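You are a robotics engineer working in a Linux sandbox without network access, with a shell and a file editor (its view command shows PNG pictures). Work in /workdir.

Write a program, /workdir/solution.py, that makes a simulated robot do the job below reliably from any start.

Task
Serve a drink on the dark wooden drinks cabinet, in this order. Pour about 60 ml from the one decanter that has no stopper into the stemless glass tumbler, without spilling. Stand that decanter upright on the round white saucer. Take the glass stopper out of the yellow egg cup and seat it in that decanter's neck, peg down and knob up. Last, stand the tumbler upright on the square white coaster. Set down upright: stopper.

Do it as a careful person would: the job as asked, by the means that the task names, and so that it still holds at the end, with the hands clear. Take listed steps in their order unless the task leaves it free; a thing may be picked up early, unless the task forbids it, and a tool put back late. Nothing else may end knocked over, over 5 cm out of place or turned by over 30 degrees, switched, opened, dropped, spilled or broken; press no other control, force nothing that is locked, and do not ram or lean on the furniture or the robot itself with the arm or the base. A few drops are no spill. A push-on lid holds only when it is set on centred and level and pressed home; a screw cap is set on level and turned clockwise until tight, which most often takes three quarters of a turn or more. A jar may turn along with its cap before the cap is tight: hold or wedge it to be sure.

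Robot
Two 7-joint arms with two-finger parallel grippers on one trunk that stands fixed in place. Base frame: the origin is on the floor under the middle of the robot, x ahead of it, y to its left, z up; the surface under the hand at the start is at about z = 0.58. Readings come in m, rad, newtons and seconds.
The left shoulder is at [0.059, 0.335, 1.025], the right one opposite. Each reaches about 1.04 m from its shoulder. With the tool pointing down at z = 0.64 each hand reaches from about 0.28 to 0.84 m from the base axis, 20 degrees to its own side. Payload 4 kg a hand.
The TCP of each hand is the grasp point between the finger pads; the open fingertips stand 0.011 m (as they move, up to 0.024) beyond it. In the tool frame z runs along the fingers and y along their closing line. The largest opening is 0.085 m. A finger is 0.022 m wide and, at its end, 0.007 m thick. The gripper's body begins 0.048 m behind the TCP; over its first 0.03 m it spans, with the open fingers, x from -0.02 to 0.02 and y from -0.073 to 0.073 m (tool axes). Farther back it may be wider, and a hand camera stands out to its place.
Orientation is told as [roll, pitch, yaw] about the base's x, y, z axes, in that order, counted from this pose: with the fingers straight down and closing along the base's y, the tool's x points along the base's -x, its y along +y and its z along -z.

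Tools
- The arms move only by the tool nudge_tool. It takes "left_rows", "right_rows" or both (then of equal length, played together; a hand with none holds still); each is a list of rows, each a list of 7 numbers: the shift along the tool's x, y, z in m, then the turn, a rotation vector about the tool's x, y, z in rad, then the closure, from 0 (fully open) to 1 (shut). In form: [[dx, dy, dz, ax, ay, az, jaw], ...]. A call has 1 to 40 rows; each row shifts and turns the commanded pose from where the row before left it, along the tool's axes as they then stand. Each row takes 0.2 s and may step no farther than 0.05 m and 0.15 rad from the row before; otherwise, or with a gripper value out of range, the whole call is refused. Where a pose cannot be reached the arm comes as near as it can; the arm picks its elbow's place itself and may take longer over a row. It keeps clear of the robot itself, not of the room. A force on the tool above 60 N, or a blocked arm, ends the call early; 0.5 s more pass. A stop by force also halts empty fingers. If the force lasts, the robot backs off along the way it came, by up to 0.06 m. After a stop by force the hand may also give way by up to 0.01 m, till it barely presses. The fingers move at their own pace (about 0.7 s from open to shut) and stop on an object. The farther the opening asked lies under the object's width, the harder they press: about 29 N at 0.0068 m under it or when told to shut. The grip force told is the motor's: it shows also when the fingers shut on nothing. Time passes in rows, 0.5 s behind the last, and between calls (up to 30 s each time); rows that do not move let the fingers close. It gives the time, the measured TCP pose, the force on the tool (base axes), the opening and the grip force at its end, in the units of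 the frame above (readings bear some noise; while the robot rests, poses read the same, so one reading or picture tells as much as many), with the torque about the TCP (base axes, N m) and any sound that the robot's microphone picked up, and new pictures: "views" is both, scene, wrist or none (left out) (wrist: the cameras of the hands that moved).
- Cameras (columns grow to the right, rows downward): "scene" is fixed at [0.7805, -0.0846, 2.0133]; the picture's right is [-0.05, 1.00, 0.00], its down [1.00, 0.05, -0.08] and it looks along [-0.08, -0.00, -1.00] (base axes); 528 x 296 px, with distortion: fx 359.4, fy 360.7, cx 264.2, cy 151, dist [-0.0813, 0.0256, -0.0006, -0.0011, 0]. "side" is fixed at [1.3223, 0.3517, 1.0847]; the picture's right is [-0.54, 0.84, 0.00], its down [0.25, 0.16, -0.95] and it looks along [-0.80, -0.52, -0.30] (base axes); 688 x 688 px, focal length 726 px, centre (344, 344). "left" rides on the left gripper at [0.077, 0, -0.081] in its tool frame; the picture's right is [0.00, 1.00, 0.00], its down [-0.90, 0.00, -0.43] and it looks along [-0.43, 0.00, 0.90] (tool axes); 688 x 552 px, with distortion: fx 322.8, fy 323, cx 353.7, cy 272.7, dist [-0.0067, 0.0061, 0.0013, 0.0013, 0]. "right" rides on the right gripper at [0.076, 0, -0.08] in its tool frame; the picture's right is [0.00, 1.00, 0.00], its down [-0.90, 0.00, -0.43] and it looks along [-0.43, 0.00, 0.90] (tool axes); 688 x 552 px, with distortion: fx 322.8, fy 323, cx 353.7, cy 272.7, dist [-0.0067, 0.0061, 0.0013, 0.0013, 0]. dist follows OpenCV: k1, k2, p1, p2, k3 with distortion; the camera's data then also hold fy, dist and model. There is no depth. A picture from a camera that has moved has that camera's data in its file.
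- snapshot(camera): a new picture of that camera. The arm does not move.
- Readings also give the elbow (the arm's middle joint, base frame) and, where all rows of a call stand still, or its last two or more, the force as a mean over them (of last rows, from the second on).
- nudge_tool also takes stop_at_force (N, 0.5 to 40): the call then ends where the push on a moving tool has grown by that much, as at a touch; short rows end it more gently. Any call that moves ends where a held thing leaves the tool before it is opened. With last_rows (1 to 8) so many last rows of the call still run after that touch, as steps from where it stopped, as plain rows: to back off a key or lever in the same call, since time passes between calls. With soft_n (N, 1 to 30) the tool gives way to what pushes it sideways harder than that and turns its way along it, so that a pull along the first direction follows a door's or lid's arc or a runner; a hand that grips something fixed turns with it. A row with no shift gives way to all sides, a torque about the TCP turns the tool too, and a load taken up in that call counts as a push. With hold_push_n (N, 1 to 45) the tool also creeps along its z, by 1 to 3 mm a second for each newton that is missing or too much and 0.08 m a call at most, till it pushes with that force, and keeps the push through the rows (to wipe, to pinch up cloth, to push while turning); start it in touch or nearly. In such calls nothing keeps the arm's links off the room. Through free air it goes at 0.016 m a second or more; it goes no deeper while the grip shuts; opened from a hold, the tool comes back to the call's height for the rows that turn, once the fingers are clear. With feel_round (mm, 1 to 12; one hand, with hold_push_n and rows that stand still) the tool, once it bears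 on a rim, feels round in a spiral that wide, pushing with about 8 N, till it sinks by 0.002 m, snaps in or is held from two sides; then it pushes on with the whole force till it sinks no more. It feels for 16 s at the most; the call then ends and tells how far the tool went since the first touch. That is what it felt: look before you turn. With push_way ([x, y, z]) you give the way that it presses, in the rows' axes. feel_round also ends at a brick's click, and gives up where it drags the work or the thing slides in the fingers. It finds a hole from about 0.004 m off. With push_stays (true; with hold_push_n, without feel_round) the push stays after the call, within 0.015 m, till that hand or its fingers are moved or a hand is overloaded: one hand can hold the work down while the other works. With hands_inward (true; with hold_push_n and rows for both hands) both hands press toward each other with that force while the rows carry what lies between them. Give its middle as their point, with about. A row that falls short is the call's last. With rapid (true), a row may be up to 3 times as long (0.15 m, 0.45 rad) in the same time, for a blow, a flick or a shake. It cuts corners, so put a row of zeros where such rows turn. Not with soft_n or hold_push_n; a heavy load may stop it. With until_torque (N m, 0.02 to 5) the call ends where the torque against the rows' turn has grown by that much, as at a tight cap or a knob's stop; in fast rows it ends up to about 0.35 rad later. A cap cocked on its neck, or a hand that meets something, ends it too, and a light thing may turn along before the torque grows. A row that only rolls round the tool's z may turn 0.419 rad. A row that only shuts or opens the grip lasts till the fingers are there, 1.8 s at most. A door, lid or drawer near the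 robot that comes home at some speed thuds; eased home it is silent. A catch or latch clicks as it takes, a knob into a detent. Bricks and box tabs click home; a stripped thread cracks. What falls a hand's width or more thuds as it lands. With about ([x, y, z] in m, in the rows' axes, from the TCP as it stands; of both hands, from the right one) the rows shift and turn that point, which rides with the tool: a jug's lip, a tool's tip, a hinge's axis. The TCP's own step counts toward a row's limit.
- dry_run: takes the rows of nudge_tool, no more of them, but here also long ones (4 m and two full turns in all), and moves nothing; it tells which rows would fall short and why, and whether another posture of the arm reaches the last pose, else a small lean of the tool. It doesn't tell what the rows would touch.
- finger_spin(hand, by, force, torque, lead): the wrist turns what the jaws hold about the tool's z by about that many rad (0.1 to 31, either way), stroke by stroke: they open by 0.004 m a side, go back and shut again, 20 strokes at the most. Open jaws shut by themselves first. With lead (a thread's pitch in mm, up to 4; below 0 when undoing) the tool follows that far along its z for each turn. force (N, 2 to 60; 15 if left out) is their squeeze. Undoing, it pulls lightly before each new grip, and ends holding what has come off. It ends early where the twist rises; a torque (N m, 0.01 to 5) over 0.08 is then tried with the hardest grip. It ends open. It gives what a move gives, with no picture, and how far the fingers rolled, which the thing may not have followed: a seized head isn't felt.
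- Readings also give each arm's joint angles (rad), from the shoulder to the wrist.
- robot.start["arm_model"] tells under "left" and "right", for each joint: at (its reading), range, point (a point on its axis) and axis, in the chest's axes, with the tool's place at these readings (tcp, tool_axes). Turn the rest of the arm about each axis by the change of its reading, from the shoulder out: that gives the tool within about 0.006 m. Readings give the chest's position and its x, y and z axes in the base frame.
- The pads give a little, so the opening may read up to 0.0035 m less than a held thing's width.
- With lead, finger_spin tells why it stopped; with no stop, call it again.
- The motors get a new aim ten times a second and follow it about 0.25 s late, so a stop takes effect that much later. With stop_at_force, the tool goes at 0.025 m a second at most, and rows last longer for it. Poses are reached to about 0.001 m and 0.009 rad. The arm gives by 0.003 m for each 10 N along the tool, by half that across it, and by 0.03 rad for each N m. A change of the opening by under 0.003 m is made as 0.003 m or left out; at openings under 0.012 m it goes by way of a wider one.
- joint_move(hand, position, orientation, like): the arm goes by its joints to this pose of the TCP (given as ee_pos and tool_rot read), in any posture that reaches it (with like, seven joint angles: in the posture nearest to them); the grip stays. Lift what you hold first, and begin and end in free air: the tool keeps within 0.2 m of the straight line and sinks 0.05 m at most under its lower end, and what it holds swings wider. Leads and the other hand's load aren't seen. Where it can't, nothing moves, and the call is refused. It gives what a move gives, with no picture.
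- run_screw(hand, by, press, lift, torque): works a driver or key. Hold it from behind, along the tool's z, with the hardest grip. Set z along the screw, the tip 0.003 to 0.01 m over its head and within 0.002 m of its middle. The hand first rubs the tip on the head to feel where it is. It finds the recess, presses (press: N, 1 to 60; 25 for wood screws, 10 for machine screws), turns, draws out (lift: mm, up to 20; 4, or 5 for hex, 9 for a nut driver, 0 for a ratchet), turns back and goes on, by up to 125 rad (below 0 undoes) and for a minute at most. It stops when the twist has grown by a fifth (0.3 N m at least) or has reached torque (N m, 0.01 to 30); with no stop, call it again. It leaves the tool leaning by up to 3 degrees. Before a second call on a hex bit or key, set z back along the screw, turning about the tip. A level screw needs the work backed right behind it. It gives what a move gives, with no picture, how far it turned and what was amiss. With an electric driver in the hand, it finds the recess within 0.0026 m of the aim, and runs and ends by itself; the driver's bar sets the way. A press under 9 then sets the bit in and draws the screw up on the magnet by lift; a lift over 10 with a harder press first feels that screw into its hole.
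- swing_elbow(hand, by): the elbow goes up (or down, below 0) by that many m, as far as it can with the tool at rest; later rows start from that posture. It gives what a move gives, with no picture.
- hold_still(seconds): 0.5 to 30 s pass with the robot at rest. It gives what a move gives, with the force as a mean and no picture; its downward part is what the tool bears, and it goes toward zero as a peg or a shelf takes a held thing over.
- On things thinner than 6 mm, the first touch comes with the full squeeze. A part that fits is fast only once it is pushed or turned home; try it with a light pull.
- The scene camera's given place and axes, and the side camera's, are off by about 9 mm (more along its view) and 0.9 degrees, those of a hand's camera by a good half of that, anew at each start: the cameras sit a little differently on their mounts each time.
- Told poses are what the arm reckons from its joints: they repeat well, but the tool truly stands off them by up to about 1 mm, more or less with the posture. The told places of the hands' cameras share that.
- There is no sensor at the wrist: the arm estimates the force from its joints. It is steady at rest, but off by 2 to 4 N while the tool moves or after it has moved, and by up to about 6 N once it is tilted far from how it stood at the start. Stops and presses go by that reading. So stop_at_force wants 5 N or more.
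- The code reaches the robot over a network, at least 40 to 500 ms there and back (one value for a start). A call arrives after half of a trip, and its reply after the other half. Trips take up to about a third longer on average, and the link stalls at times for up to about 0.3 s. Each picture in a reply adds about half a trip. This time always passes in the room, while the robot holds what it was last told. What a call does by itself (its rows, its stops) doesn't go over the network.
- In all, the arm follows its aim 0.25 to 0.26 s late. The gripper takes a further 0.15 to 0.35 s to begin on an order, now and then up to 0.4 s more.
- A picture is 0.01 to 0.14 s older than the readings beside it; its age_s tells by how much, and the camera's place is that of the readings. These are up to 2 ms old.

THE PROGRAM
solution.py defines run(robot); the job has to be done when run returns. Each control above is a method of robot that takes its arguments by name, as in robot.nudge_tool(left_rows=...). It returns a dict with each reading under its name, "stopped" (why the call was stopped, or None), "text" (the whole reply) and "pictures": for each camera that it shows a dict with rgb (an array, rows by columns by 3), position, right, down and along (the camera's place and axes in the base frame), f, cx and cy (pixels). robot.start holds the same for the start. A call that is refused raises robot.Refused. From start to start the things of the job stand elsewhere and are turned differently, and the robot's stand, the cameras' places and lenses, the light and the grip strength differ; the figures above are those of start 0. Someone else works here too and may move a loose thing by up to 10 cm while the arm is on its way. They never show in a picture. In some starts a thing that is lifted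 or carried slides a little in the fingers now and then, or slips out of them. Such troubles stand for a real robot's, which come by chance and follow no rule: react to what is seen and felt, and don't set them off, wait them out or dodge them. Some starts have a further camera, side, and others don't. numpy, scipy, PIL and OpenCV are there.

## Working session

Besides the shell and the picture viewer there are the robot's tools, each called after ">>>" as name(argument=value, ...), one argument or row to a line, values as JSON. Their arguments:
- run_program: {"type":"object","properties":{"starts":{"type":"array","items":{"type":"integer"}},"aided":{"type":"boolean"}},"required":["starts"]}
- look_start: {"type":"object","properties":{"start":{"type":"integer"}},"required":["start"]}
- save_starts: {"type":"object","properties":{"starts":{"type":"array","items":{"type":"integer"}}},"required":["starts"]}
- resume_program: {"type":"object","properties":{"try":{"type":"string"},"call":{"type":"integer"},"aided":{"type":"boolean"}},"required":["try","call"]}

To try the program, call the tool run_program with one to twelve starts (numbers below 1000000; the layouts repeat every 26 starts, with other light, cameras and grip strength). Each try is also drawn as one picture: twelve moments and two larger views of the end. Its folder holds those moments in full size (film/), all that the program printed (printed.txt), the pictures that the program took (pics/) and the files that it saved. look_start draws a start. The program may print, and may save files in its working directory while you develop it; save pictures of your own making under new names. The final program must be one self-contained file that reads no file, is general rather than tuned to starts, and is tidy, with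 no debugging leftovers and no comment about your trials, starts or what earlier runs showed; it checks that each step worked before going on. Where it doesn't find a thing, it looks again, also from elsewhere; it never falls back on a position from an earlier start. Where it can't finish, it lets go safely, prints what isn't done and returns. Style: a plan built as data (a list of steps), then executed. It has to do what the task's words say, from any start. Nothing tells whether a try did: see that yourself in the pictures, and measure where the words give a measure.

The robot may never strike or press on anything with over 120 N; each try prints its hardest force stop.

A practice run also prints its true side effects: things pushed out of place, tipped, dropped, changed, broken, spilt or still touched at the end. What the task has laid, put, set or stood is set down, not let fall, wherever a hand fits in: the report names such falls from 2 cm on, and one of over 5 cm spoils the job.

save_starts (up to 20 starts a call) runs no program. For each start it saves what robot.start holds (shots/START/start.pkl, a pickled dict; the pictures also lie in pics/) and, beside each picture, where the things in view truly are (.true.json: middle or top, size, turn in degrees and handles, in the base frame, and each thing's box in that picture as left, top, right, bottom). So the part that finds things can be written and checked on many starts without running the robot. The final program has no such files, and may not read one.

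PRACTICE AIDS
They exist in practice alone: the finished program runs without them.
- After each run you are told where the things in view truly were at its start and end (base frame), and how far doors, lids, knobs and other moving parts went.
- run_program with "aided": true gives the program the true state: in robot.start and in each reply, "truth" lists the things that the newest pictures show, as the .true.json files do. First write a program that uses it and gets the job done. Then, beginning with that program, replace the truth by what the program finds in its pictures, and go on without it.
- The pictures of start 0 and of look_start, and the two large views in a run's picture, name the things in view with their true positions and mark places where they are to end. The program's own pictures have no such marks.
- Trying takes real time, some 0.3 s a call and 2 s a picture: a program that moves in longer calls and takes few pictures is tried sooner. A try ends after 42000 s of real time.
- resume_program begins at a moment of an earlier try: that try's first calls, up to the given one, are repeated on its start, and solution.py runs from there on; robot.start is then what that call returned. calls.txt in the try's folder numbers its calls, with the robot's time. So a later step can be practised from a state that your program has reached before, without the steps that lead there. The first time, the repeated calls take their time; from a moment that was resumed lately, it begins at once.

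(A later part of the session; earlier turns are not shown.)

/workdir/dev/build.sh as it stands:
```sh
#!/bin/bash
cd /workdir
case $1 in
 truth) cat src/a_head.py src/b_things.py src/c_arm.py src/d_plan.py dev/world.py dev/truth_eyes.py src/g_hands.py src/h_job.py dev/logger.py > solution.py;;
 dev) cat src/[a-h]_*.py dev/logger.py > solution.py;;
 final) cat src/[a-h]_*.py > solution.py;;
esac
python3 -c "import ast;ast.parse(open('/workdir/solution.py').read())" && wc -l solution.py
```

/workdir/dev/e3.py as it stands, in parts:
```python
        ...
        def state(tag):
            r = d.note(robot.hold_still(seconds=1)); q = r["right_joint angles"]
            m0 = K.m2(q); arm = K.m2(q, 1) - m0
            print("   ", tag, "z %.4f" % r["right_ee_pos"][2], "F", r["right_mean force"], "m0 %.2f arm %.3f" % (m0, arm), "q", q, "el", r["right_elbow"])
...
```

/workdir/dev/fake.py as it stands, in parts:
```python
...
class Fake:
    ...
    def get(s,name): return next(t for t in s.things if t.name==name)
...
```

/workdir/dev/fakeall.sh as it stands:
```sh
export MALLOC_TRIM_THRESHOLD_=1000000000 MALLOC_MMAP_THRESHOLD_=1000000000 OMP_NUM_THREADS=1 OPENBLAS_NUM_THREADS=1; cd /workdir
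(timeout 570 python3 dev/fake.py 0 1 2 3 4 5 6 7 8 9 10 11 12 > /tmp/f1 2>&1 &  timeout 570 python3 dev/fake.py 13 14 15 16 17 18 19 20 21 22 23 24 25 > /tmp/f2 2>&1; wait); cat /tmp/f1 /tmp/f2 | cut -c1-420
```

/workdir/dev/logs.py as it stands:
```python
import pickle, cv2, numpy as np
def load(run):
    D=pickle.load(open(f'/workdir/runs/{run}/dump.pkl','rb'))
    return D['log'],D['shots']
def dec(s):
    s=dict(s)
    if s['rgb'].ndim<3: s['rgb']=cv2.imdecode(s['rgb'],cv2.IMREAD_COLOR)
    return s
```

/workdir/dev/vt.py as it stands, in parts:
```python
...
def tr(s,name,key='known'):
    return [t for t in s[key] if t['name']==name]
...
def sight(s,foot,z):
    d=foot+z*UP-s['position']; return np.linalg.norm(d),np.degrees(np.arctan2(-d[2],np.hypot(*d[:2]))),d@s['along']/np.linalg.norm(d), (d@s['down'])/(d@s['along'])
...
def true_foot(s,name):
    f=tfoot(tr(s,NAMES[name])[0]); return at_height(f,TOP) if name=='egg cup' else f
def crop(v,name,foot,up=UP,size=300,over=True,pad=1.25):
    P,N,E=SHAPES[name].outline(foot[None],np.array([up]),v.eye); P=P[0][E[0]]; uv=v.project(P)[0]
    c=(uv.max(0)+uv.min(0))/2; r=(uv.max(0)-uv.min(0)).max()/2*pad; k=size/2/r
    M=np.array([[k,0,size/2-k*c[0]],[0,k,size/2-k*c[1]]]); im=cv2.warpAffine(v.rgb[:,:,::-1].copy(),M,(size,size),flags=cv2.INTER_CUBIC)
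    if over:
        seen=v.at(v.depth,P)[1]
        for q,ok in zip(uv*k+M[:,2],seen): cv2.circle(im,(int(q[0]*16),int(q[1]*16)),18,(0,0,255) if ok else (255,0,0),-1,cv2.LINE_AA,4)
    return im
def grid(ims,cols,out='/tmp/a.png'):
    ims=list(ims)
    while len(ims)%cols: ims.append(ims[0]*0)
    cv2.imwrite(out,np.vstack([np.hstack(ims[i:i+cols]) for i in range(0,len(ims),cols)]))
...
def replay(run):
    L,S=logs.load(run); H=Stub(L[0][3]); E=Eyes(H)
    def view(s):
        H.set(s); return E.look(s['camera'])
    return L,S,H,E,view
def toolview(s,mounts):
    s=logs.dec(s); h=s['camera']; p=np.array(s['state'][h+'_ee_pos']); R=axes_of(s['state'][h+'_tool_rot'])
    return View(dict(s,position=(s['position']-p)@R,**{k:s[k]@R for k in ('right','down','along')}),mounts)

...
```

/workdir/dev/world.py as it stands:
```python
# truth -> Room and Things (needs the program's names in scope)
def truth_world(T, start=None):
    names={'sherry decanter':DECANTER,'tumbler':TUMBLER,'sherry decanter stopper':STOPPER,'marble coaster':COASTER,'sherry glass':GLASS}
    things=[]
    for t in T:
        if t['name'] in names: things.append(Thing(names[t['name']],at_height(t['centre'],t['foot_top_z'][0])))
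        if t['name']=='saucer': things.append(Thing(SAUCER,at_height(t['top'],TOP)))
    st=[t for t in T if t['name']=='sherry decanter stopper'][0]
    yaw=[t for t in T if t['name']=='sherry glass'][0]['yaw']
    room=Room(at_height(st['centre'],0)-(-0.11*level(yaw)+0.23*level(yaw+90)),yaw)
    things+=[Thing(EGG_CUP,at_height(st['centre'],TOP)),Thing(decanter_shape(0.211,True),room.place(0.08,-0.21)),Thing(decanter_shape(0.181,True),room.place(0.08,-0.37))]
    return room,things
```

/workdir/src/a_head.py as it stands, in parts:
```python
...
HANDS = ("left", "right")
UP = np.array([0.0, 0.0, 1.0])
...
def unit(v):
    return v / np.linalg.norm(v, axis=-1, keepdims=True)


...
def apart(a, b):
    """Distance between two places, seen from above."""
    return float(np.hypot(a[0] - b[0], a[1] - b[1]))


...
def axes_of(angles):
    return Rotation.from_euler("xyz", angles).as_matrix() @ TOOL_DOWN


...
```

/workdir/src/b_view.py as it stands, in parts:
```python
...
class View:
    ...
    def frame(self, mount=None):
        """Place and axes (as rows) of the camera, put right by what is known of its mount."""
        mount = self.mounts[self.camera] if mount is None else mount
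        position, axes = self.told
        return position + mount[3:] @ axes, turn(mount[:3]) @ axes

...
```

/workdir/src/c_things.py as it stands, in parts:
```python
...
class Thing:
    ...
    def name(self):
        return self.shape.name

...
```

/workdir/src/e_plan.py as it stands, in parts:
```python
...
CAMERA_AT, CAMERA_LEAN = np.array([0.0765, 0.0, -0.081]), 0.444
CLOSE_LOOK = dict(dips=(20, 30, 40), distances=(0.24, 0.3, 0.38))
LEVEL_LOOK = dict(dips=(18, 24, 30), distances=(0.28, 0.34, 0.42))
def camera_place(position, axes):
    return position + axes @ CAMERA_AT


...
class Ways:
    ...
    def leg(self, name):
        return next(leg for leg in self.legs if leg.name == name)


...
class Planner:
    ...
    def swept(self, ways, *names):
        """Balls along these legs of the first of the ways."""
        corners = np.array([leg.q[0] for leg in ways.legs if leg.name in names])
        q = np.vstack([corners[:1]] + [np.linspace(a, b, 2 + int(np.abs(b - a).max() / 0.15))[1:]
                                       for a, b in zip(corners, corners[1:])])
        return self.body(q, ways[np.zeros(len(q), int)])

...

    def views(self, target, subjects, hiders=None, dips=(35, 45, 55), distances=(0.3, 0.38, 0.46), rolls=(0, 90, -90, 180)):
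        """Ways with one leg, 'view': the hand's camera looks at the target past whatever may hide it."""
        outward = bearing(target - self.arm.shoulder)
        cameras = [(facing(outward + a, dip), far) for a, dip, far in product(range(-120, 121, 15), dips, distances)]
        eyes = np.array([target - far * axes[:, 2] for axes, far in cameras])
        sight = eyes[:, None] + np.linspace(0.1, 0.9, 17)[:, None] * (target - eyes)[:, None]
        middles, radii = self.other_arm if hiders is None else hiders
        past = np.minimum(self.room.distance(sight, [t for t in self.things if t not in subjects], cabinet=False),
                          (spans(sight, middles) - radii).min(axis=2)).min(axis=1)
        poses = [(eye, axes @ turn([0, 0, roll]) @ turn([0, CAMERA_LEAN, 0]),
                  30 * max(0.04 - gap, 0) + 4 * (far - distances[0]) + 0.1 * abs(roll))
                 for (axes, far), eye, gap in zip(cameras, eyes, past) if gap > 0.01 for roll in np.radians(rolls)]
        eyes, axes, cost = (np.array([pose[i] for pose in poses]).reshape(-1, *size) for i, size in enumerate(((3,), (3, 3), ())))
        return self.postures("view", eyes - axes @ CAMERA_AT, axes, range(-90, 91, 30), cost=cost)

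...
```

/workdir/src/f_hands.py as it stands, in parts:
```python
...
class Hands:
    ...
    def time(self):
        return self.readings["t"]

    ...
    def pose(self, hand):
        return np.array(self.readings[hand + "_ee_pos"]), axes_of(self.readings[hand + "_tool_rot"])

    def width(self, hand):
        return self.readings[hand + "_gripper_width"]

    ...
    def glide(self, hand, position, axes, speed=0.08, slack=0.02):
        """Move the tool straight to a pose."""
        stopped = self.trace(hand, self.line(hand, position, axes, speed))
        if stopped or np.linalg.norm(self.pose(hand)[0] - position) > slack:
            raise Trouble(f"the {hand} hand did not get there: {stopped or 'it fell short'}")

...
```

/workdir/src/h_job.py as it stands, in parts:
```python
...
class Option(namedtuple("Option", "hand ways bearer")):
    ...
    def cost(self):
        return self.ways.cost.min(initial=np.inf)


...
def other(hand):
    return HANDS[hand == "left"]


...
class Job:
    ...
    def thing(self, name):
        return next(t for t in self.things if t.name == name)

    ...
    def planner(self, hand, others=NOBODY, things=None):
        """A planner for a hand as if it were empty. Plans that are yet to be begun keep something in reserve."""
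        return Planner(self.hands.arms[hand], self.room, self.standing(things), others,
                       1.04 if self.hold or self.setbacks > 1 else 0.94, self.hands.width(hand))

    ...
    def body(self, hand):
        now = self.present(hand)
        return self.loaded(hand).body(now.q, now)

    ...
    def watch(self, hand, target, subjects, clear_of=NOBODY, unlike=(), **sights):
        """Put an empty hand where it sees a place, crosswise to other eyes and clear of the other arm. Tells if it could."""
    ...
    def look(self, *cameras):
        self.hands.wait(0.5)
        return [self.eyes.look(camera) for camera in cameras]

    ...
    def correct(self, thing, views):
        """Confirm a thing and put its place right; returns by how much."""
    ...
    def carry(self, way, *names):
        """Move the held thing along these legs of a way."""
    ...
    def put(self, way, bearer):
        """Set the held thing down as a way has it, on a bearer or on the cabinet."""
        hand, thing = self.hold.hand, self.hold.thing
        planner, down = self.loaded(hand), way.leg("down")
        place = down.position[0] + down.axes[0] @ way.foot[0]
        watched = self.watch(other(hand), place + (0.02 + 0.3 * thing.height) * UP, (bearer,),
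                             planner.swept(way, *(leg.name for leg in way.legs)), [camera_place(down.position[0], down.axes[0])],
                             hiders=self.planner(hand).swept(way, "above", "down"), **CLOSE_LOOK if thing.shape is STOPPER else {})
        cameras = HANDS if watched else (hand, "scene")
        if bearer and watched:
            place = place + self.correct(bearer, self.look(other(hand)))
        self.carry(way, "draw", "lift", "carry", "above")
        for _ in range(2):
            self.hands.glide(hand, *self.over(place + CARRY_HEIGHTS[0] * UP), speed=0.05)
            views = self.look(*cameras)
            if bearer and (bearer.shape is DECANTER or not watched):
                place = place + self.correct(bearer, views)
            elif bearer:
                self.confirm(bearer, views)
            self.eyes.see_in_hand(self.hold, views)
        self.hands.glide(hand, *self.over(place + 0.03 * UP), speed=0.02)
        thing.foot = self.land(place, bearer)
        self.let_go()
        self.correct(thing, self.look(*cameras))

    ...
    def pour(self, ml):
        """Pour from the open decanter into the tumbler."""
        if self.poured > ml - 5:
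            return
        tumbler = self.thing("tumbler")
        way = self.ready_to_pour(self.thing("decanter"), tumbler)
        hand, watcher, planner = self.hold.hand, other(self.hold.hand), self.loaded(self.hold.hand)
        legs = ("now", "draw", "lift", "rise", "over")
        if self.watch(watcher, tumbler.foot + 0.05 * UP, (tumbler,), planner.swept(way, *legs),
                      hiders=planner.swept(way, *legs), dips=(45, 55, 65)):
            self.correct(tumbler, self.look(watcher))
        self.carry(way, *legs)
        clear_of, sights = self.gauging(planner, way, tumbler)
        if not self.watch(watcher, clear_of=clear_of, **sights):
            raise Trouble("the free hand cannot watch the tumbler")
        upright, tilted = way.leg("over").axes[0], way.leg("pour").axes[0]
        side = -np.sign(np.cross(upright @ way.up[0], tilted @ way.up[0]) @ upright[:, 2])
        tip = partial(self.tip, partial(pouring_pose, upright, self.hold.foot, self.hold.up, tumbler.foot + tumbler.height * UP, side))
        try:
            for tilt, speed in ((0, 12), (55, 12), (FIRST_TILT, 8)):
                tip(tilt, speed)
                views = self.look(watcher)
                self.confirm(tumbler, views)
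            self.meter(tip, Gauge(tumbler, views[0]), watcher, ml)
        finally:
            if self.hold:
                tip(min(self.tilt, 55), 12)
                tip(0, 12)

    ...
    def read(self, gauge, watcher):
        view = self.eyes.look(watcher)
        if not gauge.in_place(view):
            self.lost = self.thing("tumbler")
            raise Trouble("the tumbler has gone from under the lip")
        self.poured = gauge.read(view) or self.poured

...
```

```bash
cd /workdir && python3 - <<'E'
def sub(f,a,b,n=1):
    s=open(f).read(); assert a in s,(f,a); open(f,'w').write(s.replace(a,b) if n==0 else s.replace(a,b,n))
f='/workdir/src/e_plan.py'
sub(f,'dips=(35, 45, 55), distances=(0.3, 0.38, 0.46), rolls','dips=(28, 40, 52), distances=(0.3, 0.38, 0.48, 0.6), rolls')
sub(f,'CLOSE_LOOK = dict(dips=(20, 30, 40), distances=(0.24, 0.3, 0.38))','CLOSE_LOOK = dict(dips=(15, 27, 39), distances=(0.24, 0.31, 0.4, 0.52))')
f='/workdir/src/h_job.py'
s=open(f).read(); a=s.index('        watched = self.watch(other(hand), place +'); b=s.index('        for _ in range(2):\n            self.hands.glide(hand, *self.over')
s=s[:a]+'''        watch = partial(self.watch, other(hand), place + (0.02 + 0.3 * thing.height) * UP, (bearer,),
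                        unlike=[camera_place(down.position[0], down.axes[0])], hiders=self.planner(hand).swept(way, "above", "down"),
                        **CLOSE_LOOK if thing.shape is STOPPER else {})
        watched = watch(clear_of=planner.swept(way, *(leg.name for leg in way.legs)))
        if bearer and watched:
            place = place + self.correct(bearer, self.look(other(hand)))
        self.carry(way, "draw", "lift", "carry", "above")
        watched = watched or watch(clear_of=planner.swept(way, "above", "down", "away"))
        cameras = HANDS if watched else (hand, "scene")
'''+s[b:]
s=s.replace("if bearer and (bearer.shape is DECANTER or not watched):","if bearer and bearer.shape is DECANTER:")
s=s.replace("hiders=planner.swept(way, *legs), dips=(45, 55, 65)):","hiders=self.body(hand), dips=(40, 52, 64)):")
open(f,'w').write(s)
E
cat > dev/logger.py <<'E'


import pickle, time, traceback, inspect, builtins
NOTES = []
def note(*a): NOTES.append(' '.join(str(x) for x in a))
def print(*a): note('##', *a); builtins.print(*a)
TRUE = {'decanter': 'sherry decanter', 'tumbler': 'tumbler', 'stopper': 'sherry decanter stopper', 'coaster': 'marble coaster', 'saucer': 'saucer', 'egg cup': 'egg cup'}
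def mm(v): return '(' + ' '.join('%.1f' % x for x in 1000 * np.asarray(v)) + ')'
class Logged:
    """dev only: keeps replies, pictures and truth"""
    def __init__(s, robot):
        s.r = robot; s.start = robot.start; s.Refused = robot.Refused; s.log = []; s.shots = []; s.known = []; s.state = {}; s.job = None
        s.keep('start', {}, robot.start)
    def true(s, name):
        return next((t for t in s.known if t['name'] == TRUE.get(name, name)), None)
    def keep(s, name, kw, r):
        s.state.update({k: v for k, v in r.items() if k not in ('pictures', 'truth', 'text')})
        T = r.get('truth') or []
        tag = '/'.join(f.function for f in inspect.stack(0)[2:12] if f.function not in ('call', 'f', '<listcomp>', 'run', 'picture', 'trace', 'plain_run', '<module>', 'accomplish', 'look', 'spied'))
        hold = s.job and s.job.hold
        for t in T:
            old = [o for o in s.known if o['name'] == t['name']]; c = lambda t: np.array(t.get('centre', t.get('top')))
            if old and not (hold and TRUE[hold.thing.name] == t['name']) and t['name'] != 'blue-rimmed saucer':
                o = min(old, key=lambda o: np.linalg.norm(c(o) - c(t)))
                if np.linalg.norm(c(o) - c(t)) > 0.012 and (t['name'] != 'sherry glass' or apart(c(o), c(t)) < 0.11):
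                    note('TRUEMOVE', len(s.log), tag, t['name'], c(o), c(t), 'tilt', t.get('tilt'), 'tcp', [round(np.linalg.norm(c(o) - s.state[h + '_ee_pos']), 2) for h in HANDS])
        names = {t['name'] for t in T if t['name'] != 'sherry glass'}
        new = [t for t in T if t['name'] == 'sherry glass']
        s.known = [t for t in s.known if t['name'] not in names and not (t['name'] == 'sherry glass' and any(apart(t['centre'], n['centre']) < 0.11 for n in new))] + list(T)
        s.log.append((name, tag, kw, {k: v for k, v in r.items() if k not in ('pictures',)}))
        for c, p in (r.get('pictures') or {}).items():
            s.shots.append(dict(p, rgb=cv2.imencode('.png', p['rgb'])[1], camera=c, tag=tag, call=len(s.log) - 1, truth=T, known=list(s.known), state=dict(s.state),
                                mounts=s.job and dict(s.job.eyes.mounts), things=s.job and [(t.name, t.foot.copy()) for t in s.job.things],
                                hold=hold and (hold.hand, hold.thing.name, hold.foot, hold.up)))
        if r.get('stopped') and ('stop_at_force' not in kw or 'changed by as much' not in r['stopped']): note('STOPPED', len(s.log) - 1, tag, r['stopped'][:150])
    def __getattr__(s, name):
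        def f(**kw):
            r = getattr(s.r, name)(**kw); s.keep(name, kw, r); return r
        return f
def spy(cls, name, say):
    old = getattr(cls, name)
    def spied(self, *a, **k):
        r = old(self, *a, **k)
        try: text = say(self, r, *a, **k)
        except Exception as e: text = None
        if text: note(len(LOG.log) - 1, name, text)
        return r
    setattr(cls, name, spied)
def miss(name, foot):
    t = LOG.true(name)
    return mm((foot - np.array(t.get('centre', t.get('top'))))[:2]) + (' tilt %d' % t['tilt'] if t.get('tilt') else '') if t else ''
def said_hand(e, fit, hold, views):
    p, R = e.hands.pose(hold.hand); t = LOG.true(hold.thing.name); up = R @ hold.up
    return f"{hold.thing.name} {fit:.2f} tilt {np.degrees(np.arccos(min(up[2], 1))):.1f} " + (f"true {t['tilt']} err {mm(p + R @ hold.foot + up * hold.thing.height / 2 - t['centre'])}" if t else '') + f" w {e.hands.width(hold.hand)}"
spy(Eyes, 'find_all', lambda e, r, views: f'{len(views)} views; ' + '; '.join(t.name[:7] + miss(t.name, t.foot) for t in r))
spy(Job, 'confirm', lambda j, r, thing, views: f"{thing.name} {''.join(v.camera[0] for v in views)} fit {j.eyes.place(thing.shape, views, thing.foot, 0.009)[0]:.2f} shift {mm((r - thing.foot)[:2])} err {miss(thing.name, r)}")
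spy(Eyes, 'see_in_hand', said_hand)
spy(Job, 'lower', lambda j, r, *a, **k: '%.1f' % (1000 * r))
spy(Job, 'take', lambda j, r, hand, thing, way: f"{hand} {thing.name} cost {way.cost[0]:.1f} w {j.hands.width(hand)} f {j.hands.readings[hand + '_grip_force']} " + said_hand(j.eyes, 0, j.hold, []))
spy(Job, 'watch', lambda j, r, *a, **k: None if r else 'NOWATCH')
spy(Job, 'seek', lambda j, r, t: t.name + ' err ' + miss(t.name, t.foot))
spy(Job, 'read', lambda j, r, g, w: f"t {j.hands.time:.1f} tilt {j.tilt:.1f} ml {j.poured:.0f} true {(LOG.true('decanter') or {}).get('tilt')}")
plain_run, plain_init = run, Job.__init__
def init(self, robot): plain_init(self, robot); robot.job = self
Job.__init__ = init
def run(robot):
    global LOG
    LOG = Logged(robot)
    try:
        plain_run(LOG)
        for c in (*HANDS, 'scene'): LOG.snapshot(camera=c)
    except Exception:
        print(traceback.format_exc())
    finally:
        note('calls', len(LOG.log), 'pictures', len(LOG.shots), 't', LOG.state['t'], 'cpu', round(time.process_time()))
        for n in TRUE: note('END', n, LOG.true(n) and {k: v for k, v in LOG.true(n).items() if k in ('centre', 'top', 'tilt')})
        pickle.dump(dict(log=LOG.log, shots=LOG.shots), open('dump.pkl', 'wb')); open('notes.txt', 'w').write('\n'.join(NOTES) + '\n')
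E
sed -i '/ truth) /d' dev/build.sh; bash dev/fakeall.sh | sed 's/views 9//' | grep -E "NOW|\[|not"; dev/build.sh dev; df -h /workdir | tail -1; du -sh runs/008_start0
```

```text
2 116 7  NOWATCH L:dec 2.8 >sau R:sto 2.8 >dec L:tum 0.3 NOWATCH NOWATCH >coa
9 122 8  R:dec 7.0 >sau R:sto 0.5 >dec R:tum 0.3 NOWATCH NOWATCH >coa
14 117 21  NOWATCH L:dec 7.1 >sau L:sto 0.5 >dec [there is no way to move the tumbler] [there is no way to move the tumbler] L:tum 2.5 >coa
18 120 7  NOWATCH L:dec 6.6 >sau L:sto 2.1 >dec R:tum 0.5 >coa
20 126 8  NOWATCH R:dec 4.1 >sau L:sto 0.6 >dec L:tum 1.0 >coa
23 121 9  R:dec 6.4 >sau R:sto 1.5 >dec R:tum 1.4 NOWATCH NOWATCH >coa
25 122 9  NOWATCH L:dec 2.2 >sau R:sto 0.8 >dec R:tum 0.3 >coa
1791 solution.py
/dev/vda        252G  2.2G   80G   3% /
63M	runs/008_start0
```

>>> run_program(
  starts=[26,27,30],
  aided=true,
)

```text
start 26: the program ran to its end; ended at 491 s after 267 calls; force stops 0; side effects: none; picture: runs/011_start26/film.png
truly, at the start (base frame, m): sherry decanter middle [0.967, -0.073, 0.681], turned -141.0 degrees; tumbler middle [0.658, -0.01, 0.626], turned -29.0 degrees; saucer top [0.772, -0.256, 0.585], turned 59.0 degrees; sherry decanter stopper middle [0.75, 0.029, 0.651], turned -45.0 degrees; marble coaster middle [0.572, -0.194, 0.584], turned 104.0 degrees; brandy decanter stopper middle [0.573, -0.417, 0.801], turned -45.0 degrees; port decanter stopper middle [0.46, -0.53, 0.771], turned -45.0 degrees; brandy decanter middle [0.573, -0.417, 0.686], turned -45.0 degrees; sherry glass middle [0.474, -0.276, 0.635], turned -45.0 degrees; port decanter middle [0.46, -0.53, 0.671], turned -45.0 degrees; sherry glass middle [0.375, -0.474, 0.635], turned -45.0 degrees
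truly, at the end (base frame, m): sherry decanter middle [0.772, -0.249, 0.691], turned 177.0 degrees; tumbler middle [0.658, -0.01, 0.626], turned -29.0 degrees; saucer top [0.772, -0.256, 0.585], turned 60.0 degrees; sherry decanter stopper middle [0.75, 0.029, 0.651], turned -45.0 degrees; marble coaster middle [0.572, -0.194, 0.584], turned 104.0 degrees
truly, parts that move: left glass slider slides from 0 (shut) to 360 (open) mm: 0 at the start, 0 to 0 on the way, 0 at the end
stand the decanter on the saucer: the decanter is off its place
stand the decanter on the saucer: the saucer is not to be found
stand the decanter on the saucer: the saucer is not to be found
stand the decanter on the saucer: the saucer is not to be found
stand the decanter on the saucer: the saucer is not to be found
stand the decanter on the saucer: the saucer is not to be found
stand the decanter on the saucer: the saucer is not to be found
stand the decanter on the saucer: the saucer is not to be found
not done: stand the decanter on the saucer; seat the stopper in the decanter; stand the tumbler on the coaster; take the hands clear

start 27: the program ran to its end; ended at 845 s after 426 calls; force stops 0; side effects: none; picture: runs/011_start27/film.png
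truly, at the start (base frame, m): sherry decanter middle [0.89, 0.044, 0.681], turned -53.0 degrees; tumbler middle [0.615, -0.08, 0.626], turned 36.0 degrees; saucer top [0.68, -0.252, 0.585], turned 12.0 degrees; sherry decanter stopper middle [0.751, 0.03, 0.651], turned -46.0 degrees; marble coaster middle [0.484, -0.315, 0.584], turned 31.0 degrees; brandy decanter stopper middle [0.573, -0.417, 0.801], turned -45.0 degrees; port decanter stopper middle [0.46, -0.53, 0.771], turned -45.0 degrees; brandy decanter middle [0.573, -0.417, 0.686], turned -45.0 degrees; sherry glass middle [0.408, -0.21, 0.635], turned -45.0 degrees; port decanter middle [0.46, -0.53, 0.671], turned -45.0 degrees; sherry glass middle [0.309, -0.408, 0.635], turned -45.0 degrees
truly, at the end (base frame, m): sherry decanter middle [0.681, -0.253, 0.689], turned -86.0 degrees; tumbler middle [0.483, -0.314, 0.634], turned -16.0 degrees; saucer top [0.68, -0.252, 0.585], turned 12.0 degrees; sherry decanter stopper middle [0.681, -0.256, 0.799], turned -65.0 degrees; marble coaster middle [0.484, -0.315, 0.584], turned 31.0 degrees; brandy decanter stopper middle [0.573, -0.417, 0.801], turned -45.0 degrees; port decanter stopper middle [0.46, -0.53, 0.771], turned -45.0 degrees; brandy decanter middle [0.573, -0.417, 0.686], turned -45.0 degrees; sherry glass middle [0.408, -0.21, 0.635], turned -45.0 degrees; port decanter middle [0.46, -0.53, 0.671], turned -45.0 degrees
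truly, parts that move: left glass slider slides from 0 (shut) to 360 (open) mm: 0 at the start, 0 to 0 on the way, 0 at the end; right glass slider slides from 0 (shut) to 360 (open) mm: 0 at the start, 0 to 0 on the way, 0 at the end
stand the decanter on the saucer: the saucer is not to be seen in its place
stand the decanter on the saucer: the saucer is not to be seen in its place
seat the stopper in the decanter: joint_move was refused: it found no way there; nothing moved
seat the stopper in the decanter: the stopper did not come to rest where it should
seat the stopper in the decanter: the decanter is off its place
done, with about 57 ml in the tumbler

start 30: the program ran to its end; ended at 735 s after 406 calls; force stops 0; side effects: none; picture: runs/011_start30/film.png
truly, at the start (base frame, m): sherry decanter middle [0.767, 0.628, 0.681], turned -13.0 degrees; tumbler middle [0.55, 0.329, 0.626], turned 129.0 degrees; saucer top [0.78, 0.376, 0.585], turned -50.0 degrees; sherry decanter stopper middle [0.56, 0.55, 0.651], turned 0.0 degrees; marble coaster middle [0.526, 0.17, 0.584], turned -3.0 degrees; sherry glass middle [0.53, 0.068, 0.635], turned 0.0 degrees; brandy decanter stopper middle [0.75, 0.11, 0.801], turned 0.0 degrees; port decanter stopper middle [0.75, -0.05, 0.771], turned 0.0 degrees; sherry glass middle [0.6, -0.142, 0.635], turned 0.0 degrees; sherry glass middle [0.53, 0.638, 0.635], turned 0.0 degrees
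truly, at the end (base frame, m): sherry decanter middle [0.774, 0.382, 0.689], turned -29.0 degrees; tumbler middle [0.55, 0.329, 0.626], turned 129.0 degrees; saucer top [0.773, 0.383, 0.585], turned -51.0 degrees; sherry decanter stopper middle [0.557, 0.546, 0.651], turned 17.0 degrees; marble coaster middle [0.526, 0.17, 0.584], turned -3.0 degrees
truly, parts that move: left glass slider slides from 0 (shut) to 360 (open) mm: 0 at the start, 0 to 0 on the way, 0 at the end; right glass slider slides from 0 (shut) to 360 (open) mm: 0 at the start, 0 to 0 on the way, 0 at the end
stand the decanter on the saucer: the decanter is off its place
seat the stopper in the decanter: the stopper did not come to rest where it should
seat the stopper in the decanter: the stopper did not come to rest where it should
seat the stopper in the decanter: the stopper did not come to rest where it should
seat the stopper in the decanter: the decanter is off its place
seat the stopper in the decanter: joint_move was refused: it found no way there; nothing moved
seat the stopper in the decanter: joint_move was refused: it found no way there; nothing moved
seat the stopper in the decanter: joint_move was refused: it found no way there; nothing moved
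seat the stopper in the decanter: joint_move was refused: it found no way there; nothing moved
not done: seat the stopper in the decanter; stand the tumbler on the coaster; take the hands clear
```

```bash
cd /workdir; cut -c1-200 runs/011_start26/notes.txt | head -70; echo; grep -v " read " runs/011_start30/notes.txt | cut -c1-170 | head -90
```

```text
31 find_all 9 views; egg cup(-1.5 -1.4); saucer(-0.9 -0.8); coaster(0.1 -1.1); decante(-1.3 -1.4); stopper; stopper; stopper(-1.5 -1.4); tumbler(-0.6 -0.1); stemmed; stemmed; stemmed
41 confirm decanter lr fit 0.28 shift (1.1 2.0) err (-0.2 0.7)
45 confirm decanter lr fit 0.23 shift (-0.1 0.2) err (-0.4 0.9)
48 take right decanter cost 4.3 w 0.0336 f 29.8 decanter 0.00 tilt 0.0 true 0 err (-0.4 0.9 -0.5) w 0.0336
51 confirm tumbler l fit 0.31 shift (0.6 -0.6) err (0.0 -0.7)
TRUEMOVE 59 pour/_run_code wine glass [ 0.636 -0.155  0.407] [ 0.721 -0.07   0.407] tilt 0 tcp [np.float64(0.41), np.float64(0.49)]
TRUEMOVE 59 pour/_run_code wine glass [ 0.636 -0.155  0.407] [0.806 0.014 0.407] tilt 0 tcp [np.float64(0.41), np.float64(0.49)]
TRUEMOVE 59 pour/_run_code wine glass [ 0.636 -0.155  0.407] [0.891 0.099 0.407] tilt 0 tcp [np.float64(0.41), np.float64(0.49)]
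59 confirm tumbler l fit 0.38 shift (-1.4 1.9) err (-1.4 1.2)
62 confirm tumbler l fit 0.38 shift (-1.2 1.6) err (-1.2 0.9)
TRUEMOVE 63 tip/pour/_run_code/_run_module_as_main wine glass [ 0.636 -0.155  0.407] [ 0.552 -0.24   0.407] tilt 0 tcp [np.float64(0.41), np.float64(0.35)]
65 confirm tumbler l fit 0.38 shift (-1.2 1.8) err (-1.2 1.1)
67 read t 161.1 tilt 78.9 ml 0 true 74
69 read t 163.6 tilt 79.8 ml 0 true 75
71 read t 165.4 tilt 80.7 ml 0 true 76
73 read t 167.2 tilt 81.6 ml 0 true 77
75 read t 168.9 tilt 82.5 ml 0 true 77
77 read t 170.7 tilt 83.4 ml 0 true 78
79 read t 172.4 tilt 84.3 ml 0 true 79
81 read t 174.2 tilt 85.2 ml 0 true 79
83 read t 176.0 tilt 86.1 ml 0 true 80
85 read t 177.8 tilt 87.0 ml 0 true 81
87 read t 179.6 tilt 87.9 ml 0 true 82
89 read t 181.4 tilt 88.8 ml 0 true 82
91 read t 183.2 tilt 89.7 ml 0 true 83
93 read t 184.9 tilt 90.6 ml 0 true 84
95 read t 186.7 tilt 91.5 ml 0 true 85
97 read t 188.5 tilt 92.4 ml 0 true 86
99 read t 190.3 tilt 93.3 ml 0 true 86
101 read t 192.1 tilt 94.2 ml 0 true 87
103 read t 193.9 tilt 95.1 ml 0 true 88
105 read t 195.7 tilt 96.0 ml 0 true 89
107 read t 197.4 tilt 96.9 ml 0 true 90
109 read t 199.2 tilt 97.8 ml 15 true 90
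111 read t 200.9 tilt 98.3 ml 15 true 91
113 read t 202.7 tilt 99.0 ml 25 true 92
115 read t 204.5 tilt 99.5 ml 34 true 92
117 read t 206.3 tilt 99.8 ml 34 true 92
119 read t 208.0 tilt 100.3 ml 48 true 93
121 read t 209.8 tilt 100.2 ml 64 true 93
124 read t 215.5 tilt 93.2 ml 61 true 86
TRUEMOVE 125 tip/pour/_run_code/_run_module_as_main wine glass [0.806 0.014 0.407] [0.891 0.099 0.407] tilt 0 tcp [np.float64(0.38), np.float64(0.45)]
129 confirm saucer l fit 0.82 shift (-0.9 -1.2) err (-1.8 -2.1)
TRUEMOVE 130 glide/carry/put/move/stand wine glass [ 0.636 -0.155  0.407] [ 0.552 -0.24   0.407] tilt 0 tcp [np.float64(0.55), np.float64(0.42)]
134 confirm saucer lr fit 0.43 shift (0.0 -0.1) err (-1.8 -2.2)
134 see_in_hand decanter 0.20 tilt 5.8 true 7 err (-10.2 -7.7 -8.8) w 0.0333
138 confirm saucer lr fit 0.41 shift (0.1 0.6) err (-1.6 -1.5)
138 see_in_hand decanter 0.26 tilt 2.2 true 8 err (-10.2 -10.4 -13.5) w 0.0333
140 lower -8.1
145 confirm decanter lr fit 0.22 shift (-4.0 24.6) err (-5.8 15.5) tilt 8
## stand the decanter on the saucer: the decanter is off its place
## stand the decanter on the saucer: the saucer is not to be found
## stand the decanter on the saucer: the saucer is not to be found
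## stand the decanter on the saucer: the saucer is not to be found
## stand the decanter on the saucer: the saucer is not to be found
TRUEMOVE 221 swing/travel/watch/seek wine glass [ 0.636 -0.155  0.407] [ 0.552 -0.24   0.407] tilt 0 tcp [np.float64(0.44), np.float64(0.54)]
## stand the decanter on the saucer: the saucer is not to be found
## stand the decanter on the saucer: the saucer is not to be found
## stand the decanter on the saucer: the saucer is not to be found
## not done: stand the decanter on the saucer; seat the stopper in the decanter; stand the tumbler on the coaster; take the hands clear
calls 268 pictures 95 t 489.9 cpu 35
END decanter {'centre': [0.772, -0.249, 0.691], 'tilt': 8}
END tumbler {'centre': [0.658, -0.01, 0.626], 'tilt': 0}
END stopper {'centre': [0.75, 0.029, 0.651], 'tilt': 0}
END coaster {'centre': [0.572, -0.194, 0.584], 'tilt': 0}
END saucer {'top': [0.772, -0.256, 0.585]}
END egg cup {'centre': [0.75, 0.029, 0.611], 'tilt': 0}

29 find_all 9 views; egg cup(0.5 -2.2); saucer(-0.1 -1.1); coaster(1.0 -0.4); decante(0.1 -0.3); stopper; stopper; stopper(0.5 -2.2); tumbler(1.2 -1.3); stemmed; stemmed;
31 watch NOWATCH
37 confirm decanter l fit 0.32 shift (-1.3 0.2) err (-1.2 -0.1)
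40 confirm decanter l fit 0.26 shift (0.0 1.1) err (-1.2 1.0)
43 take left decanter cost 1.9 w 0.0333 f 32.4 decanter 0.00 tilt 0.0 true 0 err (0.2 0.2 -0.5) w 0.0333
TRUEMOVE 45 swing/travel/watch/pour wine glass [0.61  0.46  0.407] [0.61  0.22  0.407] tilt 0 tcp [np.float64(0.41), np.float64(0.52)]
47 confirm tumbler r fit 0.42 shift (-1.2 1.2) err (0.1 -0.1)
TRUEMOVE 49 glide/carry/pour/_run_code wine glass [0.61  0.22  0.407] [0.61  0.34  0.407] tilt 0 tcp [np.float64(0.65), np.float64(0.39)]
54 confirm tumbler r fit 0.35 shift (-0.6 -0.8) err (-0.5 -1.0)
57 confirm tumbler r fit 0.34 shift (-0.4 -0.8) err (-0.4 -1.0)
60 confirm tumbler r fit 0.36 shift (-0.1 -1.1) err (-0.1 -1.3)
132 confirm saucer r fit 0.68 shift (-0.1 0.6) err (-0.2 -0.5)
TRUEMOVE 134 glide/put/move/stand wine glass [0.61  0.34  0.407] [0.61  0.46  0.407] tilt 0 tcp [np.float64(0.42), np.float64(0.62)]
137 confirm saucer lr fit 0.35 shift (0.4 -0.4) err (0.1 -1.0)
137 see_in_hand decanter 0.27 tilt 2.4 true 3 err (-0.6 1.4 0.3) w 0.0329
141 confirm saucer lr fit 0.36 shift (0.2 -0.1) err (-0.0 -0.7)
141 see_in_hand decanter 0.27 tilt 0.3 true 1 err (0.3 1.1 0.7) w 0.0329
143 lower 3.4
TRUEMOVE 145 glide/let_go/put/move/stand wine glass [0.61  0.34  0.407] [0.61  0.22  0.407] tilt 0 tcp [np.float64(0.38), np.float64(0.62)]
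148 confirm decanter lr fit 0.27 shift (2.9 12.3) err (3.7 7.8) tilt 4
157 confirm decanter lr fit 0.32 shift (-5.0 -1.8) err (-1.3 6.1) tilt 4
161 confirm decanter lr fit 0.31 shift (0.6 -0.1) err (-0.7 6.0) tilt 4
164 take left decanter cost 0.5 w 0.0336 f 31.5 decanter 0.00 tilt 0.0 true 2 err (1.1 0.2 -1.9) w 0.0336
167 confirm saucer r fit 0.56 shift (-0.1 0.2) err (-0.4 -1.3)
175 confirm saucer lr fit 0.47 shift (-6.2 6.2) err (0.4 -1.1)
175 see_in_hand decanter 0.39 tilt 0.8 true 1 err (0.6 -1.4 0.9) w 0.0329
179 confirm saucer lr fit 0.49 shift (-6.2 6.4) err (0.4 -0.9)
179 see_in_hand decanter 0.39 tilt 0.3 true 2 err (0.5 -0.8 0.5) w 0.0329
181 lower 4.4
186 confirm decanter lr fit 0.31 shift (-7.0 14.6) err (-1.4 8.3) tilt 6
## stand the decanter on the saucer: the decanter is off its place
203 seek decanter err (-1.4 6.6) tilt 6
TRUEMOVE 208 swing/travel/take/move/stand wine glass [0.61  0.34  0.407] [0.61  0.46  0.407] tilt 0 tcp [np.float64(0.35), np.float64(0.65)]
TRUEMOVE 208 swing/travel/take/move/stand wine glass [0.61  0.34  0.407] [0.61  0.58  0.407] tilt 0 tcp [np.float64(0.35), np.float64(0.65)]
TRUEMOVE 208 swing/travel/take/move/stand wine glass [0.61  0.34  0.407] [0.61  0.22  0.407] tilt 0 tcp [np.float64(0.35), np.float64(0.65)]
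211 confirm stopper lr fit 0.50 shift (-0.1 0.8) err (0.3 -1.4)
215 confirm stopper lr fit 0.44 shift (0.0 1.7) err (0.3 0.2)
218 take left stopper cost 0.7 w 0.0395 f 32.0 stopper 0.00 tilt 0.0 true 0 err (0.3 0.3 -0.5) w 0.0395
220 watch NOWATCH
225 watch NOWATCH
229 confirm decanter ls fit 0.30 shift (2.7 -1.4) err (1.3 5.2) tilt 6
229 see_in_hand stopper 0.40 tilt 2.7 true 0 err (0.8 1.3 -0.4) w 0.0395
233 confirm decanter ls fit 0.31 shift (0.6 -2.6) err (1.9 2.6) tilt 6
233 see_in_hand stopper 0.36 tilt 0.3 true 3 err (1.3 1.4 -1.3) w 0.0395
236 lower 27.3
## seat the stopper in the decanter: the stopper did not come to rest where it should
TRUEMOVE 247 swing/travel/watch/seek wine glass [0.61  0.34  0.407] [0.61  0.22  0.407] tilt 0 tcp [np.float64(0.49), np.float64(0.43)]
TRUEMOVE 247 swing/travel/watch/seek wine glass [0.61  0.34  0.407] [0.61  0.46  0.407] tilt 0 tcp [np.float64(0.49), np.float64(0.43)]
261 seek decanter err (2.1 -2.5) tilt 6
263 watch NOWATCH
266 watch NOWATCH
270 confirm decanter ls fit 0.31 shift (0.7 -3.0) err (2.8 -5.5) tilt 6
270 see_in_hand stopper 0.36 tilt 0.8 true 2 err (0.8 1.2 -2.0) w 0.0395
274 confirm decanter ls fit 0.28 shift (2.9 -2.8) err (5.7 -8.3) tilt 6
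274 see_in_hand stopper 0.38 tilt 0.4 true 2 err (1.1 1.1 -1.3) w 0.0395
277 lower 28.3
## seat the stopper in the decanter: the stopper did not come to rest where it should
TRUEMOVE 286 swing/travel/watch/seek wine glass [0.61  0.34  0.407] [0.61  0.22  0.407] tilt 0 tcp [np.float64(0.49), np.float64(0.32)]
TRUEMOVE 286 swing/travel/watch/seek wine glass [0.61  0.34  0.407] [0.61  0.46  0.407] tilt 0 tcp [np.float64(0.49), np.float64(0.32)]
TRUEMOVE 288 swing/travel/watch/seek wine glass [0.61  0.34  0.407] [0.61  0.46  0.407] tilt 0 tcp [np.float64(0.49), np.float64(0.43)]
TRUEMOVE 295 swing/travel/watch/seek wine glass [0.61  0.34  0.407] [0.61  0.22  0.407] tilt 0 tcp [np.float64(0.49), np.float64(0.37)]
TRUEMOVE 295 swing/travel/watch/seek wine glass [0.61  0.34  0.407] [0.61  0.46  0.407] tilt 0 tcp [np.float64(0.49), np.float64(0.37)]
302 seek decanter err (4.3 -4.8) tilt 6
304 watch NOWATCH
307 watch NOWATCH
311 confirm decanter ls fit 0.27 shift (-0.1 -2.0) err (4.1 -6.8) tilt 6
311 see_in_hand stopper 0.35 tilt 0.8 true 2 err (1.0 1.1 -0.1) w 0.0395
315 confirm decanter ls fit 0.26 shift (-0.3 -0.4) err (3.8 -7.2) tilt 6
315 see_in_hand stopper 0.37 tilt 0.8 true 3 err (0.8 0.4 0.7) w 0.0395
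318 lower 29.8
## seat the stopper in the decanter: the stopper did not come to rest where it should
TRUEMOVE 326 swing/travel/watch/seek wine glass [0.61  0.22  0.407] [0.61  0.34  0.407] tilt 0 tcp [np.float64(0.51), np.float64(0.36)]
TRUEMOVE 330 swing/travel/watch/seek wine glass [0.61  0.34  0.407] [0.61  0.22  0.407] tilt 0 tcp [np.float64(0.49), np.float64(0.35)]
TRUEMOVE 330 swing/travel/watch/seek wine glass [0.61  0.34  0.407] [0.61  0.46  0.407] tilt 0 tcp [np.float64(0.49), np.float64(0.35)]
TRUEMOVE 338 swing/travel/watch/seek wine glass [0.61  0.22  0.407] [0.61  0.34  0.407] tilt 0 tcp [np.float64(0.51), np.float64(0.47)]
342 seek decanter err (3.7 -2.6) tilt 6
TRUEMOVE 343 swing/travel/park/watch/put/move/stand wine glass [0.61  0.34  0.407] [0.61  0.22  0.407] tilt 0 tcp [np.float64(0.49), np.float64(0.48)]
344 watch NOWATCH
347 watch NOWATCH
351 confirm decanter ls fit 0.31 shift (1.0 -4.3) err (4.7 -6.9) tilt 6
351 see_in_hand stopper 0.33 tilt 5.0 true 1 err (1.4 0.9 0.1) w 0.0395
355 confirm decanter ls fit 0.28 shift (8.7 13.7) err (13.4 6.8) tilt 6
## seat the stopper in the decanter: the decanter is off its place
TRUEMOVE 361 swing/travel/watch/seek wine glass [0.61  0.22  0.407] [0.61  0.34  0.407] tilt 0 tcp [np.float64(0.5), np.float64(0.38)]
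TRUEMOVE 361 swing/travel/watch/seek wine glass [0.61  0.22  0.407] [0.61  0.46  0.407] tilt 0 tcp [np.float64(0.5), np.float64(0.38)]
TRUEMOVE 369 swing/travel/watch/seek wine glass [0.61  0.22  0.407] [0.61  0.34  0.407] tilt 0 tcp [np.float64(0.5), np.float64(0.35)]
TRUEMOVE 369 swing/travel/watch/seek wine glass [0.61  0.22  0.407] [0.61  0.46  0.407] tilt 0 tcp [np.float64(0.5), np.float64(0.35)]
375 seek decanter err (4.7 -0.4) tilt 6
## seat the stopper in the decanter: joint_move was refused: it found no way there; nothing moved
## seat the stopper in the decanter: joint_move was refused: it found no way there; nothing moved
```

```bash
cd /workdir && sed -i "s/if old and not (hold and TRUE\[hold.thing.name\] == t\['name'\]) and t\['name'\] != 'blue-rimmed saucer':/if old and not (hold and TRUE[hold.thing.name] == t['name']) and t['name'] not in ('blue-rimmed saucer', 'wine glass'):/; s/\[round(np.linalg.norm(c(o) - s.state\[h + '_ee_pos'\]), 2) for h in HANDS\]/np.round([np.linalg.norm(c(o) - s.state[h + '_ee_pos']) for h in HANDS], 2)/" dev/logger.py && cat >> dev/vt.py <<'E'

def opened(run):
    L,S,H,E,view0=replay(run); E.room=truth_world(next(s['known'] for s in S if s['things'] and len(s['things'])>9 and s['things'][0][0]!='unknown'))[0]
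    def view(s):
        E.mounts.update(s['mounts']); return view0(s)
    return L,S,H,E,view
def held(s):
    h,n,foot,up=s['hold']; p=np.array(s['state'][h+'_ee_pos']); R=axes_of(s['state'][h+'_tool_rot']); return p+R@foot,R@up,p,R
def upright(im,v):
    r,d=v.frame()[1][:2]; a=np.degrees(np.arctan2(-r[2],-d[2])); n=im.shape[0]
    return cv2.warpAffine(im,cv2.getRotationMatrix2D((n/2,n/2),-a,1),(n,n))
E
cat > /tmp/g.py <<'E'
exec(open('/workdir/dev/vt.py').read())
ims=[]
for run in ('011_start26','011_start27','011_start30'):
    L,S,H,E,view=opened(run)
    M=[s for s in S if s['hold'] and s['hold'][1]=='decanter' and s['tag'].startswith('put') and s['camera'] in HANDS]
    M=[s for s in M if held(s)[0][2]<0.64 and apart(held(s)[0],true_foot(s,'saucer'))<0.03]
    for s in M[:4]:
        v=view(s); f,u,p,R=held(s); t=tr(s,'sherry decanter')[0]
        d=unit((v.eye-f)*[1,1,0])
        print(run,s['call'],s['camera'],s['hold'][0],np.round(sight(s,f,0.1)[:2],2),'along closing %.2f'%abs(d@R[:,1]),t['centre'],t['tilt'],t['size'],t['foot_top_z'],np.round(f+u*0.1005,3))
        ims.append(upright(crop(v,'decanter',f,u,size=390,pad=1.3),v))
grid(ims,4)
E
python3 /tmp/g.py
```

```text
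011_start26 133 left right [ 0.45 34.37] along closing 1.00 [0.778, -0.26, 0.712] 7 [0.104, 0.101, 0.201] [0.606, 0.819] [ 0.77  -0.259  0.722]
011_start26 134 right right [ 0.18 73.26] along closing 0.07 [0.778, -0.26, 0.712] 7 [0.104, 0.101, 0.201] [0.606, 0.818] [ 0.77  -0.259  0.722]
011_start26 137 left right [ 0.45 34.48] along closing 0.99 [0.78, -0.251, 0.732] 8 [0.104, 0.101, 0.201] [0.623, 0.842] [ 0.771 -0.258  0.722]
011_start26 138 right right [ 0.2 73.7] along closing 0.14 [0.78, -0.251, 0.732] 8 [0.104, 0.101, 0.201] [0.623, 0.842] [ 0.771 -0.258  0.722]
011_start27 244 left right [ 0.46 22.09] along closing 0.96 [0.677, -0.252, 0.716] 3 [0.104, 0.101, 0.201] [0.613, 0.819] [ 0.679 -0.251  0.721]
011_start27 245 right right [ 0.17 64.63] along closing 0.06 [0.677, -0.252, 0.716] 3 [0.104, 0.101, 0.201] [0.612, 0.819] [ 0.679 -0.251  0.721]
011_start27 248 left right [ 0.46 22.01] along closing 0.97 [0.679, -0.251, 0.72] 0 [0.104, 0.101, 0.201] [0.619, 0.821] [ 0.679 -0.251  0.722]
011_start27 249 right right [ 0.17 63.39] along closing 0.06 [0.679, -0.251, 0.72] 0 [0.104, 0.101, 0.201] [0.619, 0.821] [ 0.679 -0.251  0.722]
011_start30 136 left left [ 0.17 64.  ] along closing 0.03 [0.781, 0.376, 0.716] 3 [0.104, 0.101, 0.201] [0.612, 0.819] [0.78  0.375 0.722]
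011_start30 137 right left [ 0.58 23.21] along closing 0.51 [0.781, 0.376, 0.716] 3 [0.104, 0.101, 0.201] [0.612, 0.819] [0.78  0.375 0.722]
011_start30 140 left left [ 0.18 62.55] along closing 0.05 [0.779, 0.374, 0.722] 1 [0.104, 0.101, 0.201] [0.619, 0.824] [0.779 0.375 0.722]
011_start30 141 right left [ 0.58 23.23] along closing 0.52 [0.779, 0.374, 0.722] 1 [0.104, 0.101, 0.201] [0.619, 0.824] [0.779 0.375 0.722]
```

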